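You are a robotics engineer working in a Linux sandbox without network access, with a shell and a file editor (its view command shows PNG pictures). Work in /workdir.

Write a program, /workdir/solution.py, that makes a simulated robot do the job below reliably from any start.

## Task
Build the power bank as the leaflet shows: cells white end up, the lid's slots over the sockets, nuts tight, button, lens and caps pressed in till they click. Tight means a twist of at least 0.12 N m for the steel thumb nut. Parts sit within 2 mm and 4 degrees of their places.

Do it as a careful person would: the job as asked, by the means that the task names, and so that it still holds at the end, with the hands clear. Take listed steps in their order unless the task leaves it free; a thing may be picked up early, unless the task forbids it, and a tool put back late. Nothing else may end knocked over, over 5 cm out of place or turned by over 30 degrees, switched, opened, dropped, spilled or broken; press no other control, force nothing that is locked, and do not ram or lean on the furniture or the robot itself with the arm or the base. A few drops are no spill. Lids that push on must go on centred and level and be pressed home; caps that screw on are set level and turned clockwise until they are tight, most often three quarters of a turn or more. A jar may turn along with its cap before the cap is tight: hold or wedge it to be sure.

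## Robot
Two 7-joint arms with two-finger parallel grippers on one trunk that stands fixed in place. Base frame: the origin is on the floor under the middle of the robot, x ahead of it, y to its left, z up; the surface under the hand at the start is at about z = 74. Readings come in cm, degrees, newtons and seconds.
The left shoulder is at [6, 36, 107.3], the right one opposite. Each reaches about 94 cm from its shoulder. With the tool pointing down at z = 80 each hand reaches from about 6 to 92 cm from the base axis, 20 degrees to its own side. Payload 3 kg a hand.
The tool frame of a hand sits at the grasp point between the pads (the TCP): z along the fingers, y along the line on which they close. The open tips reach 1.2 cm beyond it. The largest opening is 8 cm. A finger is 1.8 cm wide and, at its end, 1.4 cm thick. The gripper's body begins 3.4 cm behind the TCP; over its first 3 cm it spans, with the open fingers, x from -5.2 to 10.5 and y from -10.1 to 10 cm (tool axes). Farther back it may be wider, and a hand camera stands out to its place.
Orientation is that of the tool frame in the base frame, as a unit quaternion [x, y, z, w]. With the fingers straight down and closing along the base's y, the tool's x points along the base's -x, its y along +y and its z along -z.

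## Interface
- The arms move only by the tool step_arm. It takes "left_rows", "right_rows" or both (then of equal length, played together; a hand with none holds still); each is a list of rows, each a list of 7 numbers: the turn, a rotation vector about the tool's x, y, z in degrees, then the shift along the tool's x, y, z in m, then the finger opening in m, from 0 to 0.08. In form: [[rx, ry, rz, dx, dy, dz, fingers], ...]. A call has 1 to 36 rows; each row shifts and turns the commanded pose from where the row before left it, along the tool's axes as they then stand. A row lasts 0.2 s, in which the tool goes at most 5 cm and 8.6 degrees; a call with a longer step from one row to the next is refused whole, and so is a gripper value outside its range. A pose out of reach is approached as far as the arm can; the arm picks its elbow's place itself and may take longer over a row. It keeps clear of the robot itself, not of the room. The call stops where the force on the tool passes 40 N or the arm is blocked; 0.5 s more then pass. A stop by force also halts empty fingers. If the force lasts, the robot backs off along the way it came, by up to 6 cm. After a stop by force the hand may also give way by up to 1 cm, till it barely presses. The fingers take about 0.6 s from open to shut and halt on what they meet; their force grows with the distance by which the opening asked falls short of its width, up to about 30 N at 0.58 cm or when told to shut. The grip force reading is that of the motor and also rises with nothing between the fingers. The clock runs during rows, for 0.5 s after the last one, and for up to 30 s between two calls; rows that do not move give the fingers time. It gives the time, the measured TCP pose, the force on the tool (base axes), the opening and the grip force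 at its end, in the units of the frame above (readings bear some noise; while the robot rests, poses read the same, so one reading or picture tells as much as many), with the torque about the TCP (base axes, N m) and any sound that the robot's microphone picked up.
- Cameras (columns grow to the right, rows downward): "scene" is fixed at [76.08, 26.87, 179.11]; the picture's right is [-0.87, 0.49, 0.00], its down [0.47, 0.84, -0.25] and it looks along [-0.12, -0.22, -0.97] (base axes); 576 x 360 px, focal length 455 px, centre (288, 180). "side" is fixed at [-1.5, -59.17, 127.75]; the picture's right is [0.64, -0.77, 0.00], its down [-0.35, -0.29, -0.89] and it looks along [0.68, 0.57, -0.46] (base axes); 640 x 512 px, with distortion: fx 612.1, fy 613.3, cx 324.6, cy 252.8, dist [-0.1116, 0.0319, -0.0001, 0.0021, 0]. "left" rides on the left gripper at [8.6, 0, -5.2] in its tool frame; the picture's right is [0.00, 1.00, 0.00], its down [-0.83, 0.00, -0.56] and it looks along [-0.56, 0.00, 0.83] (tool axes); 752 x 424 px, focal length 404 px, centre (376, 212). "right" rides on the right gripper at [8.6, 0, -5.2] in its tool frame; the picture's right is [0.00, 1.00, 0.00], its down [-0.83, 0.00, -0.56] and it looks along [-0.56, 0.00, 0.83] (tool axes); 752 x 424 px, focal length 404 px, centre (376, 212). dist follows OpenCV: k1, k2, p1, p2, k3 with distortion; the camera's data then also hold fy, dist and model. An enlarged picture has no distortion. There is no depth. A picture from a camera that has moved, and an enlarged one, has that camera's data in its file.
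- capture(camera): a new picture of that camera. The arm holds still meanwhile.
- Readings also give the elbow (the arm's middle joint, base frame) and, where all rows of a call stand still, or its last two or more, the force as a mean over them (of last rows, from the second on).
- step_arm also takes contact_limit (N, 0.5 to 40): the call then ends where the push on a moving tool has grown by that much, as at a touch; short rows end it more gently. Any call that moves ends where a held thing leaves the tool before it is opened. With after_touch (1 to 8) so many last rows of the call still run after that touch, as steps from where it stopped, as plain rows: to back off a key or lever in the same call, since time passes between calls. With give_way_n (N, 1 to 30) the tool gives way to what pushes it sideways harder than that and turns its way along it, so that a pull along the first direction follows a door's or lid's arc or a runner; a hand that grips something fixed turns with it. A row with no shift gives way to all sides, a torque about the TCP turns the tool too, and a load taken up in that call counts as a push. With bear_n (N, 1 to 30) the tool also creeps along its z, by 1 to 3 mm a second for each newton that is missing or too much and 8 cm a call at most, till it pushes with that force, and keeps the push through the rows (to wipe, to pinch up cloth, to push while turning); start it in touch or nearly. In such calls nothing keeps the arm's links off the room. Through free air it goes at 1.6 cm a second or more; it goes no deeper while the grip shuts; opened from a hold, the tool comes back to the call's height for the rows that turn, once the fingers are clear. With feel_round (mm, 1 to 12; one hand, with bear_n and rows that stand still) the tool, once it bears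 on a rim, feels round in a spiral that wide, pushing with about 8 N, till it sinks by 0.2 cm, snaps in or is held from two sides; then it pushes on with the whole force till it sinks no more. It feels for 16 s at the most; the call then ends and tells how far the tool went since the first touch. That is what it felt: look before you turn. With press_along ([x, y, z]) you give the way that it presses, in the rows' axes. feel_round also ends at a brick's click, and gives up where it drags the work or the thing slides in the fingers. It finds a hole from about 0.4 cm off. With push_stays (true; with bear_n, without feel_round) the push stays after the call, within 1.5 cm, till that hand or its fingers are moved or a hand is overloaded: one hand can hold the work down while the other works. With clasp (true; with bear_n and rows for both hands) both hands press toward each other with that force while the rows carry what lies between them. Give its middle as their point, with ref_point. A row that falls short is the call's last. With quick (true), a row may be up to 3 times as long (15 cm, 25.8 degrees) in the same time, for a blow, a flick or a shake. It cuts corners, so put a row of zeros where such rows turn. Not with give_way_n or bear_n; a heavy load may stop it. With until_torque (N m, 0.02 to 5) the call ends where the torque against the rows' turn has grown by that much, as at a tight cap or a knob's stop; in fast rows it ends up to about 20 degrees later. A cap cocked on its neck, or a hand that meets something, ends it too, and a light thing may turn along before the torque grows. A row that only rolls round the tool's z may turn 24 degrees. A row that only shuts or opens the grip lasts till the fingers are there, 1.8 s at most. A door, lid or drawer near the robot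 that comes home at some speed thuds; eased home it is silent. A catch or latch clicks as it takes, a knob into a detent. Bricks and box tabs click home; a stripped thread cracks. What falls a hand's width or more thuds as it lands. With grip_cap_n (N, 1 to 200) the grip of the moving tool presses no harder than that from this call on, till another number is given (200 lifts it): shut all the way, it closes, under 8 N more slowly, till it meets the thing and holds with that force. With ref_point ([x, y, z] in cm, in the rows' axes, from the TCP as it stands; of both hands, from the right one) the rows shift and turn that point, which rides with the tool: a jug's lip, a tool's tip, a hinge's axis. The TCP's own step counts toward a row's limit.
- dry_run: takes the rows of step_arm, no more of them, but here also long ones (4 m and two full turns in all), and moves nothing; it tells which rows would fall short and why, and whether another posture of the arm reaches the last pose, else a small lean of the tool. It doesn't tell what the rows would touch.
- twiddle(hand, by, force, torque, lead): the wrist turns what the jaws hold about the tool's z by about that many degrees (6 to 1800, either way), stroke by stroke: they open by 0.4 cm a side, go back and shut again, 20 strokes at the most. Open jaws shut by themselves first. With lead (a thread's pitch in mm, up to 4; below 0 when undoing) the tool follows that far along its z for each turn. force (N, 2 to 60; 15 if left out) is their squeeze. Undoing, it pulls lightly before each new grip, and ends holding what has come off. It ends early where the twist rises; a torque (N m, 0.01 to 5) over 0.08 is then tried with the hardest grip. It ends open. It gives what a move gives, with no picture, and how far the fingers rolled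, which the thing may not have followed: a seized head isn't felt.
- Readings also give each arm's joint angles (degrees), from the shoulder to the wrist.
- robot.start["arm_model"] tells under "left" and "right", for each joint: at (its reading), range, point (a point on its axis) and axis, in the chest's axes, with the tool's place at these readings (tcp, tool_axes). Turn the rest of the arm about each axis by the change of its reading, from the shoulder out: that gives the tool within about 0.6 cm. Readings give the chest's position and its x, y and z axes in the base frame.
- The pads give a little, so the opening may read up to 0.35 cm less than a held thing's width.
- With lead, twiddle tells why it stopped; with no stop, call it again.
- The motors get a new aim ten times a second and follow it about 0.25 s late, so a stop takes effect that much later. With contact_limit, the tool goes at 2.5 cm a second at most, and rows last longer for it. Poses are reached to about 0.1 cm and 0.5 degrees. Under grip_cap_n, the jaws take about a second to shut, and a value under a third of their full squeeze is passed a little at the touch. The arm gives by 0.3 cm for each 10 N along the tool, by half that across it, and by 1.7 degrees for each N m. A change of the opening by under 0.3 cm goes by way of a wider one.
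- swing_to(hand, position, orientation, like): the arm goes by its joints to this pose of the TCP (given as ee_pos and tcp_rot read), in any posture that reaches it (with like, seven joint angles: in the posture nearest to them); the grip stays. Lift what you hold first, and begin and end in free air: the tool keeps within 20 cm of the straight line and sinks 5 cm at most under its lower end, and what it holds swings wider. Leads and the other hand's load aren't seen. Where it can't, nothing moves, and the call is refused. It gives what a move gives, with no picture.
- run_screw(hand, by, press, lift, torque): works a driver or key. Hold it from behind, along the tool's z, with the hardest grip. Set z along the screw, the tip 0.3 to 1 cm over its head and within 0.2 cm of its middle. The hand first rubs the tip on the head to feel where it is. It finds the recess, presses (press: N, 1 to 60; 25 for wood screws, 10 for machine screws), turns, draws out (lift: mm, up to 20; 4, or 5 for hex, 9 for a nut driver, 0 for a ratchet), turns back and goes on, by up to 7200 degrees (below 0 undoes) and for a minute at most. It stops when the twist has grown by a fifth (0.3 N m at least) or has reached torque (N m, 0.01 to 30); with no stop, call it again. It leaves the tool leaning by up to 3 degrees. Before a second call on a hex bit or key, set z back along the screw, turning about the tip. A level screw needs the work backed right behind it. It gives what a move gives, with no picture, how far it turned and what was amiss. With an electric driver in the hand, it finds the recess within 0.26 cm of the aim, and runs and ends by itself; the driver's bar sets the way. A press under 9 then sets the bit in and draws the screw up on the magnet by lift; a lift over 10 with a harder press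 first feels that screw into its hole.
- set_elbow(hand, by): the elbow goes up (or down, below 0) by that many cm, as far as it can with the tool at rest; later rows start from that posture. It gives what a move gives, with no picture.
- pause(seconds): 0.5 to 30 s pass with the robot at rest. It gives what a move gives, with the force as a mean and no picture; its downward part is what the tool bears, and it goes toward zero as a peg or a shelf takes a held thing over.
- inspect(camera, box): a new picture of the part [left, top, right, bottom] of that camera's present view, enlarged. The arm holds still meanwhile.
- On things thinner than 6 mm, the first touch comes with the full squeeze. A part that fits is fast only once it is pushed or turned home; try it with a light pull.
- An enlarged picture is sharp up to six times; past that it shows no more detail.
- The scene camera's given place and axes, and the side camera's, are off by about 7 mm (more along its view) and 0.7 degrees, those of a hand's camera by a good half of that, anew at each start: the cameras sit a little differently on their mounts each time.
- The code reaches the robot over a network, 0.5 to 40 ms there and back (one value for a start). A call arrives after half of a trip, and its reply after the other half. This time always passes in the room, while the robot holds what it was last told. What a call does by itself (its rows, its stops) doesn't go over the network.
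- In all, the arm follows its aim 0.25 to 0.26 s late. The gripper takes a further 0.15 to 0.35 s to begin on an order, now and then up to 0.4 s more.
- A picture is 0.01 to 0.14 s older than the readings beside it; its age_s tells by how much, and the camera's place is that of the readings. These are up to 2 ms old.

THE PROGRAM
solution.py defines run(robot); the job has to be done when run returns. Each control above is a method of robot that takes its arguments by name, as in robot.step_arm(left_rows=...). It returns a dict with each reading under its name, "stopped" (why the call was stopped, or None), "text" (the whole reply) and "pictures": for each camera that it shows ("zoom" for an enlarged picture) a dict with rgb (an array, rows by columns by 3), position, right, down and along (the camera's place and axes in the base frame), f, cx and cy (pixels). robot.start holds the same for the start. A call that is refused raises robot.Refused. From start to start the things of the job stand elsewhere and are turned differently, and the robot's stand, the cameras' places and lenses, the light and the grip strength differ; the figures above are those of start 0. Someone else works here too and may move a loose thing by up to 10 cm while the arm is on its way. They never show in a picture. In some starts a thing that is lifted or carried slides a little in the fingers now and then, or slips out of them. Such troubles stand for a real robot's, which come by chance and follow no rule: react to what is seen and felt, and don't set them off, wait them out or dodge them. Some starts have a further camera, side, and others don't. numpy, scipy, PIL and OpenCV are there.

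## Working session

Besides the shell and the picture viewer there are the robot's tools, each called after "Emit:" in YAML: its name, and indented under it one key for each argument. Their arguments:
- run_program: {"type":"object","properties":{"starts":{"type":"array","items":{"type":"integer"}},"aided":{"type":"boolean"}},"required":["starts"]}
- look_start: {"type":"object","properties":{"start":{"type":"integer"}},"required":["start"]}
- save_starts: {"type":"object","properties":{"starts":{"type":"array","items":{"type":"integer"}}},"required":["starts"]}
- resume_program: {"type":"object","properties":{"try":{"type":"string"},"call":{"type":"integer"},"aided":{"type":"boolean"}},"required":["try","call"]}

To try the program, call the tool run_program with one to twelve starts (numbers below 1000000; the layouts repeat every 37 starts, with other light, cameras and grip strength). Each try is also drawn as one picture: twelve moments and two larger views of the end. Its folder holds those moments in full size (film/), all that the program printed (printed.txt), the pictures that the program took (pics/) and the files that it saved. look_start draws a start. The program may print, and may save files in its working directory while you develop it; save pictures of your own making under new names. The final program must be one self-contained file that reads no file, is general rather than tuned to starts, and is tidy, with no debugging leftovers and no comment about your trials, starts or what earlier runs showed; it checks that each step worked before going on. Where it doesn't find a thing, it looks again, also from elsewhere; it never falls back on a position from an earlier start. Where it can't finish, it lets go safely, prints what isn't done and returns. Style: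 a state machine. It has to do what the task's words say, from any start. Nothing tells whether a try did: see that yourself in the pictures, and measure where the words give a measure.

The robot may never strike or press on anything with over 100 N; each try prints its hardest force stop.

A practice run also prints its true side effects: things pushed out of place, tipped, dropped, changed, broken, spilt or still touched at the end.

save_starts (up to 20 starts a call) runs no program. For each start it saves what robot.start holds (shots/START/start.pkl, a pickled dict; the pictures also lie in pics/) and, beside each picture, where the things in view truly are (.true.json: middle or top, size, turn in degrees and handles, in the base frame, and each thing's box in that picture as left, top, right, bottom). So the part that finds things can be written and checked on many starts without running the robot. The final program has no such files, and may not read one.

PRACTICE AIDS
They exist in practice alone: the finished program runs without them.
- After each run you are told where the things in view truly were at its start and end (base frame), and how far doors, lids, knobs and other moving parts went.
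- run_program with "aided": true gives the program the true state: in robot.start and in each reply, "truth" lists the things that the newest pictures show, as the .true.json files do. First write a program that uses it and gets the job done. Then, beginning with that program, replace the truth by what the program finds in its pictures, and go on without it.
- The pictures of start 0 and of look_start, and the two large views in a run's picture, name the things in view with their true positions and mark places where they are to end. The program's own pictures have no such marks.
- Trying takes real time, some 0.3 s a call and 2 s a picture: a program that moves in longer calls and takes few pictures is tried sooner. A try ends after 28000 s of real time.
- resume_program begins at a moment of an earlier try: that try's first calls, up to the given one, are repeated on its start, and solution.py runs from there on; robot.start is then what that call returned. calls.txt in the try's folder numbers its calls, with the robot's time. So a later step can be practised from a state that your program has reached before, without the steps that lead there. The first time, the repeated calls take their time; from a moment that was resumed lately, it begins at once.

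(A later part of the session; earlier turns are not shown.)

```bash
cd /workdir; cat src/k_job.py
```

```text
# ----------------------------------------------------------------------------------------------
# The job, as a state machine: each state is a method that returns the next one
# ----------------------------------------------------------------------------------------------

MAX_SETBACKS, MAX_MOVES = 7, 30         # for one step of the leaflet
TOUCH = 4.0                             # N
TIGHT = 0.2                             # N m
NUDGES = [(0, 0), (0, 0), (0, 0.09), (0, -0.09), (0.09, 0), (-0.09, 0), (0.12, 0.12), (-0.12, -0.12)]


class Job(Workplace):
    def __init__(self, robot):
        super().__init__(robot)
        self.steps = list(STEPS)
        self.pictures = []
        self.move = None            # the one being made
        self.barred = []
        self.tally = Counter()      # of setbacks, moves and tries in the present step
        self.trouble = None
        self.datum = None           # the pose in which the step's place is given: the base's, or as the lid has settled

    @property
    def step(self):
        return self.steps[0]

    @property
    def place(self):
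        return self.datum @ shift(*self.step.place)

    def planner(self):
        return Planner(self.rig, self.bench, self.step, self.place, self.barred)

    def run(self):
        state = self.survey
        while state:
            try:
                state = state()
            except (Setback, self.rig.robot.Refused) as trouble:
                self.trouble = trouble
                self.tally["setbacks"] += 1
                state = self.recover if self.tally["setbacks"] <= MAX_SETBACKS + 3 else self.report

    # Looking

    def survey(self):
        for hand in self.rig.hands if self.bench else []:
            self.park(hand)
        self.pictures = self.photograph_table()
        return self.take_stock if self.bench else self.calibrate

    def calibrate(self):
        views = [wide for _, wide, _ in self.pictures]
        rough = find_furniture(views, views, BASE, range(-180, 0, 10))
        if rough is None:
            raise Setback("the base is not to be seen")
        bases = [self.calibrate_camera(hand, rough) for hand in self.rig.hands]
        if any(base is None for base in bases) or distance(bases[0][:3, 3], bases[1][:3, 3]) > 0.2:
            raise Setback("the cameras don't agree on the base")
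        self.datum = bases[0] @ twist(untwist(inverse(bases[0]) @ bases[1]) / 2)
        self.bench = Bench(self.datum)
        for hand, wide, quarters in self.pictures:
            for view in (wide, *quarters):
                view.set_mount(hand.mount)
        return self.take_stock

    def take_stock(self):
        self.bench.take_stock([wide for _, wide, _ in self.pictures], [v for *_, views in self.pictures for v in views])
        self.pictures = []
        if any(self.bench.missing(kind) for kind in (CELL, SLEEVE, CHARGER)) and self.tally["searches"] < 2:
            self.tally["searches"] += 1
            return self.survey
        return self.choose

    def choose(self):
        if not self.steps:
            return self.finish
        if self.bench.suspect(self.step.kind):
            return self.examine
        if not any(part.kind is self.step.kind for part in self.bench.loose):
            raise Setback(f"no {self.step.kind.name} is to be seen")
        return self.plan

    def examine(self):
        """Has a close look at something that may be the part wanted."""
        suspect = self.bench.suspect(self.step.kind)
        best = None
        if views := self.close_views(suspect):
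            size, screens = suspect.kind.size, self.bench.things(but=suspect)
            for view in views:
                view.balance(self.bench.things())
            fits = [fit_near(views, kind, suspect.middle, 0.7 + 0.1 * size, self.bench.levels(suspect.middle, 0.45 * size + 0.2),
                             screens, 0.05 if kind.small else 0.15, True, suspect.pose) for kind in lookalikes(suspect.kind)]
            best = max(fits, key=lambda part: part.score)
            best.sure = best.score > 0.6 - 0.02 * self.tally["setbacks"] and colour_match(views, best, screens) > 0.3
        self.bench.replace(suspect, best if best and best.sure else None)
        return self.choose

    # Planning

    def plan(self):
        self.tally["moves"] += 1
        if self.tally["moves"] > MAX_MOVES:
            self.trouble = Setback(f"the {self.step.kind.name} doesn't get to its place")
            return self.give_up
        route = self.planner().route([self.held] if self.held else [p for p in self.bench.loose if p.kind is self.step.kind])
        if route is None:
            self.trouble = Setback(f"there is no way to get the {self.step.kind.name} to its place")
            if self.held:
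                return self.let_go
            raise self.trouble
        move = self.move = route[0]
        self.park(move.hand if move.name == "hand_over" else self.rig.other(move.hand))
        for hand, goals in self.goals_of(move)[:1]:
            if not hand.can_go(*self.way_to(hand, goals[0]), *goals[1:]):
                self.barred.append((hand, goals[1]))
                return self.plan
        return getattr(self, move.name)

    def goals_of(self, move):
        """The poses that each hand has to reach in a move."""
        if move.name == "hand_over":
            return [(self.held.hand, [move.part.pose @ self.held.hold.grip] * 2),
                    (move.hand, [move.tool @ shift(0, 0, -11), move.tool])]
        return [(move.hand, [hover_over(move.tool), raised(move.tool, move.rise)])]

    # Getting hold of a part

    def hover(self):
        """Goes over the move's part and has a last look at it. Returns the tool pose to go down to."""
        move = self.move
        hand, part = move.hand, move.part
        self.park(self.rig.other(hand))
        self.travel(hand, hover_over(move.tool), opening=max(move.opening, 3.0))
        seen = fit_part([hand.zoom(part.skin, 0.8)], part.kind, part.pose, 0.25, self.bench.things(but=part))
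        if seen.score < 0.42:
            self.bench.loose.remove(part)
            raise Setback(f"the {part.kind.name} is not where it was seen")
        if part.kind.symmetry == ROUND and abs(part.pose[2, 2]) > 0.99:
            seen.pose = placed(part.pose, seen.pose[:3, 3])
        tool, part.pose = seen.pose @ inverse(part.pose) @ move.tool, seen.pose
        hand.opening = move.opening
        hand.settle(hover_over(tool), within=0.12)
        return tool

    def pick(self):
        move = self.move
        hand, part, hold = move.hand, move.part, move.result.hold
        tool = self.hover()
        touched = hand.move(raised(tool, 0.5), pace=0.5, rest=0, contact_limit=TOUCH)
        touched = touched or hand.settle(tool, pace=0.2, within=0.07, contact_limit=TOUCH)
        self.bench.loose.remove(part)
        if touched and hand.pose[2, 3] > tool[2, 3] + 0.25:
            raise Setback(f"the {hand.name} hand met something on its way down to the {part.kind.name}")
        self.take(hand, part, hold)
        if stopped := hand.move(raised(hand.aim, 1.5), pace=0.5, rest=0) or hand.move(hover_over(tool), pace=2, rest=2):
            raise Setback(f"the {part.kind.name} didn't come along: {stopped}")
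        self.look_in_hand()
        return self.plan

    def take(self, hand, part, hold):
        """Shuts the fingers on a part and takes note of the hold."""
        opening = hand.opening
        hand.grip(part.kind.force)
        if not hold.width - 0.3 < hand.width < hold.width + 0.25:
            hand.move(opening=opening, rest=3)
            raise Setback(f"the {hand.name} hand didn't get hold of the {part.kind.name}")
        grip = inverse(part.pose) @ hand.pose
        meant = min((t @ hold.grip for t in part.kind.turns), key=lambda meant: turn_between(meant, grip))
        off = untwist(inverse(meant) @ grip)
        self.held = Held(hand, part.kind, Hold(meant @ twist(off * [1, 0, 1, 0, 1, 0]), hold.width, hold.cost, hold.seats))

    def hand_over(self):
        move = self.move
        giver, taker, width = self.held.hand, move.hand, self.held.hold.width
        self.park(taker)
        self.travel(giver, move.part.pose @ self.held.hold.grip)
        self.travel(taker, move.tool @ shift(0, 0, -11), opening=max(move.opening, 3.0))
        taker.move(move.tool @ shift(0, 0, -4), pace=2, rest=2)
        self.look_in_hand(taker)
        part = self.held.part
        tool = part.pose @ inverse(move.part.pose) @ move.tool
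        if distance(tool[:3, 3], move.tool[:3, 3]) > 1.5 or turn_between(tool, move.tool) > 12:
            taker.move(move.tool @ shift(0, 0, -11))
            return self.plan
        taker.opening = move.opening
        taker.settle(tool @ shift(0, 0, -2.5), pace=1, within=0.15)
        touched = taker.settle(tool, pace=0.25, contact_limit=TOUCH - 1)
        try:
            if touched and apply(inverse(tool), taker.pose[:3, 3])[2] < -0.25:
                raise Setback(f"the hands met before the {part.kind.name} was between the fingers")
            self.take(taker, part, move.result.hold)
        except Setback:
            taker.move(move.tool @ shift(0, 0, -11), pace=2)
            raise
        giver.move(opening=width + 1.2, rest=3)
        giver.move(giver.aim @ shift(0, 0, -1.5), pace=0.5, rest=0)
        giver.move(giver.aim @ shift(0, 0, -9), rest=0)
        self.park(giver)
        self.look_in_hand()
        return self.plan

    def put_down(self):
        move, held = self.move, self.held
        hand = move.hand
        self.park(self.rig.other(hand))
        self.travel(hand, raised(move.tool, 9))
        self.look_in_hand()
        tool = move.part.pose @ held.hold.grip
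        hand.move(raised(tool, 0.6), pace=0.5, rest=0, contact_limit=TOUCH) or hand.move(
            raised(tool, move.rise - 0.25), pace=0.1, contact_limit=TOUCH - 1.5)
        if hand.pose[2, 3] > tool[2, 3] + 0.6:
            self.bench.strangers.append((Shape().block(0, 0, 0, 8, 8, 8), shift(*move.part.middle[:2], TABLE)))
            raise Setback(f"the place for putting the {held.kind.name} down is not free")
        self.bench.loose.append(Part(held.kind, shift(*(hand.pose - tool)[:2, 3]) @ move.part.pose, 1.0, sure=True))
        self.release(move.opening)
        return self.choose

    def release(self, opening, rise=4.0):
        hand, self.held = self.held.hand, None
        hand.move(opening=opening, rest=3)
        hand.move(raised(hand.aim, 1.0), pace=0.5, rest=0)
        hand.move(raised(hand.aim, rise - 1.0), pace=1.5, rest=2)

    def drag(self):
        move = self.move
        hand, part = move.hand, move.part
        tool = self.hover()
        hand.move(raised(tool, 1.5), pace=0.5, rest=0, contact_limit=TOUCH) or hand.move(
            raised(tool, -0.8), pace=0.15, contact_limit=TOUCH - 1)
        self.bench.loose.remove(part)
        if hand.pose[2, 3] > tool[2, 3] + 0.6:
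            raise Setback(f"the {hand.name} hand met something on its way down to the {part.kind.name}")
        slide = (move.result.middle - part.middle) * [1, 1, 0]
        hand.move(shift(*slide) @ hand.aim, pace=0.4, bear_n=6, press_along=list(map(float, -hand.aim[2, :3])))
        hand.move(raised(hand.aim, 5), pace=1.5)
        move.result.score = 1.0
        self.bench.loose.append(move.result)
        return self.choose

    # Putting a part in its place

    def seat(self):
        """Carries the part over its place and lowers it in."""
        step, held = self.step, self.held
        hand, target = held.hand, self.move.part
        clear = max(self.planner().site(None).fine.intrusion(target.skin, 0.5), step.entry, self.move.rise) + 0.8
        self.park(self.rig.other(hand))
        above = raised(target.pose @ held.hold.grip, clear)
        if distance(above[:2, 3], hand.aim[:2, 3]) > 1 or turn_between(above, hand.aim) > 10:
            self.travel(hand, raised(above, 0.5))
        else:
            hand.move(raised(hand.aim, max(0.0, above[2, 3] - hand.aim[2, 3])), pace=1, rest=2)
        self.look_in_hand()
        move = self.planner().seat(hand, held.hold, target)
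        if move is None:
            return self.plan
        nudge = NUDGES[self.tally["entries"] % len(NUDGES)]
        tool = shift(*self.datum[:3, :2] @ nudge) @ move.tool
        foot = apply(inverse(held.hold.grip), (0, 0, 0))
        near = max(step.entry, move.rise) + 0.25
        touched = None
        if clear > near + 1:
            hand.settle(raised(tool, clear), foot, within=0.08, pace=1)
        touched = hand.settle(raised(tool, near), foot, pace=0.5, contact_limit=TOUCH)
        if not touched:
            touched = hand.move(raised(tool, move.rise or -0.25), pace=0.15 if near - move.rise < 3 else 0.3, contact_limit=TOUCH)
        height = hand.pose[2, 3] - tool[2, 3]
        if hand.width < 0.5 * held.hold.width - 0.07:
            raise Setback(f"the {held.kind.name} has left the {hand.name} hand")
        if touched and height > max(move.rise + 0.12, step.stand):
            self.tally["entries"] += 1
            hand.move(raised(hand.aim, clear - height), pace=0.5, rest=2)
            return self.plan
        self.move = move
        if held.kind is NUT:
            return self.tighten
        self.release(move.opening)
        return self.press if held.kind.small else self.check

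    def in_place(self, views, target):
        """The part as the views show it about its place, free in height; None if it is not there."""
        screens = self.bench.fixed()
        pose = fit_pose(views, target.kind.shape, target.pose, [0.06, 0.06, 0.25, 1.5, 1.5, 1.5], 0.25, screens,
                        about=placed(self.datum, target.pose[:3, 3]))
        seen = Part(target.kind, pose, support(views, target.kind.shape, pose, screens, 0.04))
        return seen if seen.score > 0.35 else None

    def tighten(self):
        hand, target = self.move.hand, self.move.part
        self.held = None
        for stroke in range(8):
            reply = self.rig.call("twiddle", hand=hand.name, by=1500 if stroke else 700, force=30, torque=TIGHT, lead=0.8)
            hand.aim, hand.opening = hand.pose, hand.width
            if "rose to the torque" in reply["text"]:
                break
            nut = self.in_place([hand.zoom(target.skin, 1.0)], Part(NUT, raised(target.pose, max(0.0, 0.4 - 0.3 * stroke))))
            if nut is None:
                break
            hand.settle(pointing((*target.pose[:2, 3], nut.pose[2, 3] + 0.4 + FINGER_TIP), -EZ, tool_yaw(hand.aim)),
                        pace=0.2, contact_limit=TOUCH)
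        self.tally["fast"] = "rose to the torque" in reply["text"]
        hand.move(raised(hand.aim, 4), pace=1, rest=2)
        return self.check

    def press(self):
        """Presses a plug home with the shut fingertips."""
        hand, target = self.move.hand, self.move.part
        top = target.skin[:, 2].max()
        tools = [pointing((*target.pose[:2, 3], top + FINGER_TIP), -EZ, yaw_of(self.datum) + yaw) for yaw in (0, 180)]
        tool = min(tools, key=lambda tool: abs(hand.roll(tool)))
        tool = leaned_out(hand, tool) if hand.stretch(tool) > MAX_STRETCH - 1 else tool
        hand.move(raised(tool, 3.5), rest=0)
        hand.grip(20)
        hand.settle(raised(tool, 0.9), pace=1, within=0.1)
        heard = False
        for force in (6, 14):
            hand.move(raised(tool, -0.8), pace=0.08, contact_limit=force)
            heard |= "heard" in self.rig.reply["text"]
            if heard:
                break
        self.tally["fast"] = heard
        hand.move(raised(tool, 4), pace=1.5, rest=2, opening=4.0)
        return self.check

    def check(self):
        """Looks whether the part just put in is in its place."""
        hand, target = self.move.hand, self.move.part

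        def rightly_placed(seen):
            off = untwist(inverse(target.pose) @ seen.pose) if seen else None
            return seen and np.abs(off[:3]).max() < 0.17 and np.abs(off[3:5]).max() < 3

        seen = self.in_place([hand.zoom(target.skin, 0.8)], target)
        if not rightly_placed(seen):
            seen = self.in_place(self.close_views(target), target)
        if not rightly_placed(seen):
            self.trouble = Setback(f"the {target.kind.name} is not in its place")
            return self.give_up
        self.bench.built.append(seen if target.kind is LID else target)
        self.steps.pop(0)
        self.tally.clear()
        self.barred.clear()
        return self.find_lid if target.kind is NUT and self.step.kind is not NUT else self.choose

    def find_lid(self):
        """Measures where the nuts have fixed the lid, whose holes the plugs go by."""
        lid = next(part for part in self.bench.built if part.kind is LID)
        views = self.close_views(lid)
        screens = [part.body for part in self.bench.built if part.kind is NUT]
        pose = fit_pose(views, LID.shape, lid.pose, [0.1, 0.1, 0.1, 0.1, 0.1, 1], 0.15, screens)
        if support(views, LID.shape, pose, screens) < 0.5:
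            raise Setback("the lid is not to be made out")
        lid.pose, self.datum = pose, pose @ shift(0, 0, -LID_SEAT)
        return self.choose

    # Setbacks, and the end

    def recover(self):
        if self.held and self.held.hand.width < 0.5 * self.held.hold.width - 0.07:
            self.held = None
        for hand in self.rig.hands:
            if hand.aim[2, 3] < CLEAR_HEIGHT + 2:
                hand.move(raised(hand.aim, CLEAR_HEIGHT + 2 - hand.aim[2, 3]), pace=2)
        if self.tally["setbacks"] > MAX_SETBACKS:
            return self.give_up
        return self.plan if self.held else self.survey

    def let_go(self):
        """Sets the held part down as it hangs, on a bare patch of the table."""
        hand = self.held.hand
        spot, _ = self.planner().free_site
        self.park(self.rig.other(hand))
        upright = pointing((*spot, TABLE + 18), -EZ, hand.heading(spot) - 45 * hand.side)
        self.travel(hand, upright)
        hand.move(placed(upright, (*spot, TABLE + FINGER_TIP - 0.2)), pace=0.4, contact_limit=TOUCH - 1)
        self.release(min(hand.width + 1.4, MAX_OPENING), 10)
        raise self.trouble

    def give_up(self):
        self.tally["setbacks"] = max(self.tally["setbacks"], MAX_SETBACKS)
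        return self.let_go if self.held else self.finish

    def finish(self):
        for hand in self.rig.hands:
            self.park(hand)
        return self.report

    def report(self):
        if self.steps:
            left = Counter(step.kind.name for step in self.steps)
            print(f"Stopped because {self.trouble}. Not put in: {', '.join(f'{n} x {name}' for name, n in left.items())}.")
        else:
            print("The power bank is built.")


def run(robot):
    Job(robot).run()
```

```bash
cd /workdir; cat src/b_shapes.py src/c_models.py
```

```text
# ----------------------------------------------------------------------------------------------
# Shapes: the edges that show in a picture, and convex solids that hide what lies behind them
# ----------------------------------------------------------------------------------------------

class Shape:
    def __init__(self, spacing=0.25, outline_only=False):
        self.spacing = spacing
        self.outline_only = outline_only    # for a dark thing with soft edges
        self.points = np.zeros((0, 3))
        self.tangents = np.zeros((0, 3))
        self.solids = []        # (normals, offsets): inside is normals @ p <= offsets
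        self.barrels = []       # (x, y, z0, z1, r0, r1): their outline depends on the view
        self.corners = []       # the corner points of each solid
        self.skin = np.zeros((0, 3))

    def line(self, a, b):
        a, b = np.array(a, float), np.array(b, float)
        n = max(2, round(distance(a, b) / self.spacing))
        self.points = np.vstack([self.points, a + np.outer((np.arange(n) + 0.5) / n, b - a)])
        self.tangents = np.vstack([self.tangents, np.tile(unit(b - a), (n, 1))])
        return self

    def circle(self, x, y, z, r):
        n = max(14, round(2 * math.pi * r / self.spacing))
        a = 2 * math.pi * (np.arange(n) + 0.5) / n
        self.points = np.vstack([self.points, np.c_[x + r * np.cos(a), y + r * np.sin(a), np.full(n, z)]])
        self.tangents = np.vstack([self.tangents, np.c_[-np.sin(a), np.cos(a), np.zeros(n)]])
        return self

    def rectangle(self, x, y, z, length, width, corner=0.0):
        a, b = length / 2, width / 2
        for s in (-1, 1):
            self.line((x - a + corner, y + s * b, z), (x + a - corner, y + s * b, z))
            self.line((x + s * a, y - b + corner, z), (x + s * a, y + b - corner, z))
        return self

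    def block(self, x, y, z0, z1, length, width):
        """A box that hides things but has no edges to look for."""
        low, high = np.array([x - length / 2, y - width / 2, z0]), np.array([x + length / 2, y + width / 2, z1])
        self.solids.append((np.vstack([np.eye(3), -np.eye(3)]), np.r_[high, -low]))
        self.corners.append(np.array(list(itertools.product(*zip(low, high)))))
        axes = [np.linspace(a, b, 2 + int((b - a) / 0.5)) for a, b in zip(low, high)]
        grid = np.stack(np.meshgrid(*axes), -1).reshape(-1, 3)
        self.skin = np.vstack([self.skin, grid[((grid == low) | (grid == high)).any(1)]])
        return self

    def box(self, x, y, z0, z1, length, width, corner=0.0, foot=True):
        self.rectangle(x, y, z1, length, width, corner)
        if foot:
            self.rectangle(x, y, z0, length, width, corner)
        if not corner and z1 - z0 > 0.25:
            for a in (-length / 2, length / 2):
                for b in (-width / 2, width / 2):
                    self.line((x + a, y + b, z0), (x + a, y + b, z1))
        return self.block(x, y, z0, z1, length, width)

    def barrel(self, x, y, z0, z1, r0, r1=None, rims=(True, True)):
        r1 = r0 if r1 is None else r1
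        for z, r, shows in zip((z0, z1), (r0, r1), rims):
            if shows:
                self.circle(x, y, z, r)
        self.barrels.append((x, y, z0, z1, r0, r1))
        a = np.arange(20) * math.pi / 10
        slope = (r0 - r1) / (z1 - z0)
        sides = np.c_[np.cos(a), np.sin(a), np.full(20, slope)] / math.hypot(1, slope)
        offsets = sides @ [x, y, z0] + 0.987 * r0 / math.hypot(1, slope)
        self.solids.append((np.vstack([sides, EZ, -EZ]), np.r_[offsets, z1, -z0]))
        self.corners.append(np.vstack([np.c_[x + r * np.cos(a), y + r * np.sin(a), np.full(20, z)]
                                       for z, r in ((z0, r0), (z1, r1))]))
        for t in np.linspace(0, 1, 2 + int((z1 - z0) / 0.5)):
            r = r0 + t * (r1 - r0)
            ring = np.c_[x + r * np.cos(a[::2]), y + r * np.sin(a[::2]), np.full(10, z0 + t * (z1 - z0))]
            self.skin = np.vstack([self.skin, ring])
        return self

    def hull(self, corners):
        """A convex solid with no edges to look for."""
        planes = np.unique(ConvexHull(corners).equations.round(6), axis=0)
        self.solids.append((planes[:, :3], -planes[:, 3]))
        return self

    def moved(self, pose):
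        """The same shape, which must have no barrels, in another frame."""
        self.points, self.skin = apply(pose, self.points), apply(pose, self.skin)
        self.tangents = self.tangents @ pose[:3, :3].T
        self.corners = [apply(pose, corners) for corners in self.corners]
        self.solids = [(normals @ pose[:3, :3].T, offsets + normals @ pose[:3, :3].T @ pose[:3, 3])
                       for normals, offsets in self.solids]
        return self

    @cached_property
    def ball(self):
        """The centre and the radius of a ball round the finished shape."""
        centre = (self.skin.min(0) + self.skin.max(0)) / 2
        return centre, float(np.linalg.norm(self.skin - centre, axis=1).max()) + 0.1

    def edges(self, eye):
        """Points and tangents of all edges and outlines, for an eye at this place in the shape's frame."""
        points, tangents = [self.points], [self.tangents]
        for x, y, z0, z1, r0, r1 in self.barrels:
            away = math.hypot(eye[0] - x, eye[1] - y)
            reach = r0 + (r1 - r0) * (eye[2] - z0) / (z1 - z0)
            if away <= abs(reach) * 1.05:
                continue
            n = max(2, round((z1 - z0) / self.spacing))
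            for s in (-1, 1):
                a = math.atan2(eye[1] - y, eye[0] - x) + s * math.acos(reach / away)
                low = np.array([x + r0 * math.cos(a), y + r0 * math.sin(a), z0])
                high = np.array([x + r1 * math.cos(a), y + r1 * math.sin(a), z1])
                points.append(low + np.outer((np.arange(n) + 0.5) / n, high - low))
                tangents.append(np.tile(unit(high - low), (n, 1)))
        return np.vstack(points), np.vstack(tangents)

    def visible(self, points, tangents, eye):
        """Which of these edge points the eye can make out."""
        seen = ~self.hides(points, eye)
        if self.outline_only:
            aside = np.cross(tangents, points - eye)
            aside *= 0.03 / np.maximum(np.linalg.norm(aside, axis=1, keepdims=True), 1e-9)
            seen &= ~(self.hides(2 * (points + aside) - eye, eye) & self.hides(2 * (points - aside) - eye, eye))
        return seen

    def hides(self, points, eye, grow=-0.012):
        """Which of the points lie behind or inside this shape, seen from the eye."""
        hidden = np.zeros(len(points), bool)
        for normals, offsets in self.solids:
            levels = normals @ points.T
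            rate = (normals @ eye)[:, None] - levels
            at = (offsets[:, None] + grow - levels) / np.where(np.abs(rate) < 1e-9, 1e-9, rate)
            enter = np.where(rate <= -1e-9, at, 0.0).max(0)
            leave = np.where(rate > -1e-9, at, 1.0).min(0)
            hidden |= np.maximum(enter, 0.0) < np.minimum(leave, 1.0)
        return hidden

    def holds_any(self, points, grow):
        """Whether one of the points lies inside this shape, grown by so much."""
        return any((normals @ points.T < offsets[:, None] + grow).all(0).any() for normals, offsets in self.solids)


def in_sight(points, eye, things, grow=0.04):
    """Which of the points the eye sees past these things, each a (shape, pose)."""
    shown = np.ones(len(points), bool)
    if len(points):
        middle = points.mean(0)
        sight, girth = middle - eye, np.linalg.norm(points - middle, axis=1).max()
        for shape, pose in things:
            centre = apply(pose, shape.ball[0]) - eye
            nearest = sight * max(0.0, min(centre @ sight / (sight @ sight), 1.0))
            if shown.any() and distance(centre, nearest) < shape.ball[1] + girth:
                back = inverse(pose)
                shown[shown] = ~shape.hides(apply(back, points[shown]), apply(back, eye), grow)
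    return shown


# ----------------------------------------------------------------------------------------------
# The kit's dimensions. A part's frame has x along its length and z up, as it sits in the power bank.
# The base's frame stands on the table, with x to the robot's right and y away from it.
# ----------------------------------------------------------------------------------------------

TABLE = 74.0
STUD_X, STUD_TOP = 3.8, 10.27
ROW_Y, CELL_PITCH, POCKET_TOP = 1.65, 2.1, 2.6
RACK_HOLES = [(x, y) for x in (-6.6, -2.2, 2.2, 6.6) for y in (-2.4, 2.4)]
FINGER_HALF_WIDTH, FINGER_THICKNESS, FINGER_TIP = 0.87, 1.43, 1.2


def base_shape():
    shape = Shape(0.27).box(0, 0, 0, 0.51, 12.38, 8.78, foot=False).block(0, 0, 0.5, 0.9, 9.6, 6.0)
    for s in (-1, 1):
        shape.box(s * 7.28, 0, 0, 0.23, 2.18, 2.355, foot=False).barrel(s * 7.405, 0, 0.23, 0.52, 0.458, rims=(0, 1))
        shape.box(s * 5.324, 0, 0.51, 0.985, 0.922, 3.965, foot=False)
        shape.box(0, s * 3.53, 0.51, 0.985, 5.97, 0.922, foot=False)
        shape.barrel(s * STUD_X, 0, 1.0, 10.04, 0.248, rims=(0, 0))
        shape.barrel(s * STUD_X, 0, 10.04, STUD_TOP, 0.248, 0.103, rims=(0, 1))
        shape.rectangle(0, s * 1.646, 2.592, 8.452, 2.177).rectangle(0, s * 1.646, 1.076, 8.197, 0.716)
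        for k in (-1, 1):
            shape.block(0, s * 1.646 + k * 1.04, 0.9, 2.592, 8.452, 0.1)
        for k in range(-2, 3):
            shape.block(k * 2.088, s * 1.646, 0.9, 2.592, 0.1, 2.177)
    return shape


def tray_shape():
    shape = Shape(0.6).box(0, 0, 0, 1.38, 27, 23, foot=False)
    shape.circle(-1.5, -8.5, 1.38, 0.39).circle(3, -8.5, 1.38, 0.55)
    return shape.rectangle(7.2, -8.5, 1.38, 1.33, 0.58).rectangle(11.2, -8.5, 1.38, 1.33, 0.58)


def rack_shape():
    shape = Shape(0.45).box(0, 0, 0, 2.0, 18, 9.6, foot=False)
    for x, y in RACK_HOLES:
        shape.circle(x, y, 2.0, 0.95)
    return shape


def leaflet_shape():
    """The leaflet's leaning board with its printed frames; the origin is the middle of its foot."""
    shape = Shape(0.8).box(0, 14.85, -0.3, 0, 42, 29.7, foot=False)
    for y in (0.85, 9.6, 18.25):
        shape.line((-20.15, y, 0), (20.15, y, 0))
    for k in range(6):
        shape.line(((k - 2.5) * 8.07, 9.6 if k in (2, 4) else 0.85, 0), ((k - 2.5) * 8.07, 26.8, 0))
    return shape.moved(shift(0, 0, 0.25) @ turn(EX, 60)).block(0, 9.7, 0, 0.2, 42, 19.4)


def finger_edges(opening):
    """The edges of a hand's own fingers that face its camera, in the tool's frame."""
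    shape = Shape(0.08)
    for s in (-1, 1):
        pad = opening / 2
        for y in (pad + 0.948, pad + FINGER_THICKNESS):
            shape.line((FINGER_HALF_WIDTH, s * y, -0.4), (FINGER_HALF_WIDTH, s * y, 0.8))
        shape.line((FINGER_HALF_WIDTH, s * (pad + 0.1), -0.51), (FINGER_HALF_WIDTH, s * (pad + 0.9), -0.51))
        shape.line((0.7, s * (pad + 0.1), 1.146), (0.7, s * (pad + 1.25), 1.146))
    return shape


def finger_solids(opening):
    shape = Shape()
    for s in (-1, 1):
        shape.block(0, s * (opening / 2 + 0.68), -0.6, 1.1, 1.76, 1.54)
        shape.block(0, s * (opening / 2 + 1.2), -3.4, -0.5, 2.1, 2.6)
    return shape


def cell_shape():
    shape = Shape(0.12).barrel(0, 0, 0.11, 6.4, 0.908, rims=(1, 0)).barrel(0, 0, 6.4, 6.5, 0.908, 0.758, rims=(0, 1))
    return shape.circle(0, 0, 6.5, 0.397)


def charger_shape():
    shape = Shape(0.15).box(0, 0, 0, 6.0, 5.78, 0.15)
    return shape.box(-1.3, -0.23, 2.6, 3.8, 1.2, 0.3).box(0.9, -0.14, 2.72, 3.72, 1.0, 0.12)


def bar_shape():
    shape = Shape(0.15).box(0, 0, 0, 0.86, 8.49, 2.2).rectangle(0, 0, 0.86, 7.6, 0.715).rectangle(0, 0, 0, 8.2, 1.9)
    for k in range(4):
        shape.circle((k - 1.5) * CELL_PITCH, 0, 0.86, 0.213)
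    return shape


def socket_board_shape():
    shape = Shape(0.15).box(0, 0, 0, 0.15, 8.8, 5.0, corner=0.35)
    shape.box(0, 0, 0.15, 0.917, 3.0, 1.39).box(-1.3, 1.7, 0.15, 0.69, 0.8, 0.8)
    for s in (-1, 1):
        shape.circle(s * STUD_X, 0, 0.15, 0.287).box(s * 1.3, -1.7, 0.15, 0.907, 1.36, 0.596)
    return shape


def sleeve_shape():
    shape = Shape(0.25)
    for z in (0, 7.73):
        shape.rectangle(0, 0, z, 9.57, 5.97, corner=0.55).rectangle(0, 0, z, 9.2, 5.6, corner=0.4)
    for s in (-1, 1):
        shape.block(0, s * 2.892, 0, 7.73, 9.1, 0.185).block(s * 4.692, 0, 0, 7.73, 0.185, 5.5)
        for t in (-1, 1):
            shape.barrel(s * 4.435, t * 2.635, 0, 7.73, 0.35, rims=(0, 0))
    return shape


def lid_shape():
    shape = Shape(0.15).box(0, 0, 0, 0.7, 9.6, 6.0, corner=0.5).rectangle(0, 0, 0.7, 2.99, 1.19)
    for s in (-1, 1):
        shape.circle(s * STUD_X, 0, 0.7, 0.277).rectangle(s * 1.3, -1.7, 0.7, 1.246, 0.506)
    return shape.circle(-1.3, 1.7, 0.7, 0.366).circle(1.3, 1.7, 0.7, 0.518)


def nut_shape():
    shape = Shape(0.07).barrel(0, 0, 0, 0.416, 0.6, rims=(1, 0)).barrel(0, 0, 0.416, 1.173, 0.913, rims=(1, 0))
    return shape.barrel(0, 0, 1.173, 1.3, 0.913, 0.82, rims=(0, 1)).circle(0, 0, 1.3, 0.286).circle(0, 0, 0, 0.286)


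def plug_shape(stem, head, top, crown):
    shape = Shape(0.07).barrel(0, 0, 0, 0.16, stem - 0.1, stem, rims=(1, 0)).barrel(0, 0, 0.16, 0.59, stem, rims=(0, 1))
    return shape.barrel(0, 0, 0.59, 1.275, head, rims=(1, top > 1.4)).barrel(0, 0, 1.275, top, head, crown, rims=(0, 1))


def cap_shape():
    return Shape(0.07, outline_only=True).box(0, 0, 0.65, 1.385, 1.56, 0.95).box(0, 0, 0.15, 0.65, 1.2, 0.42)
```

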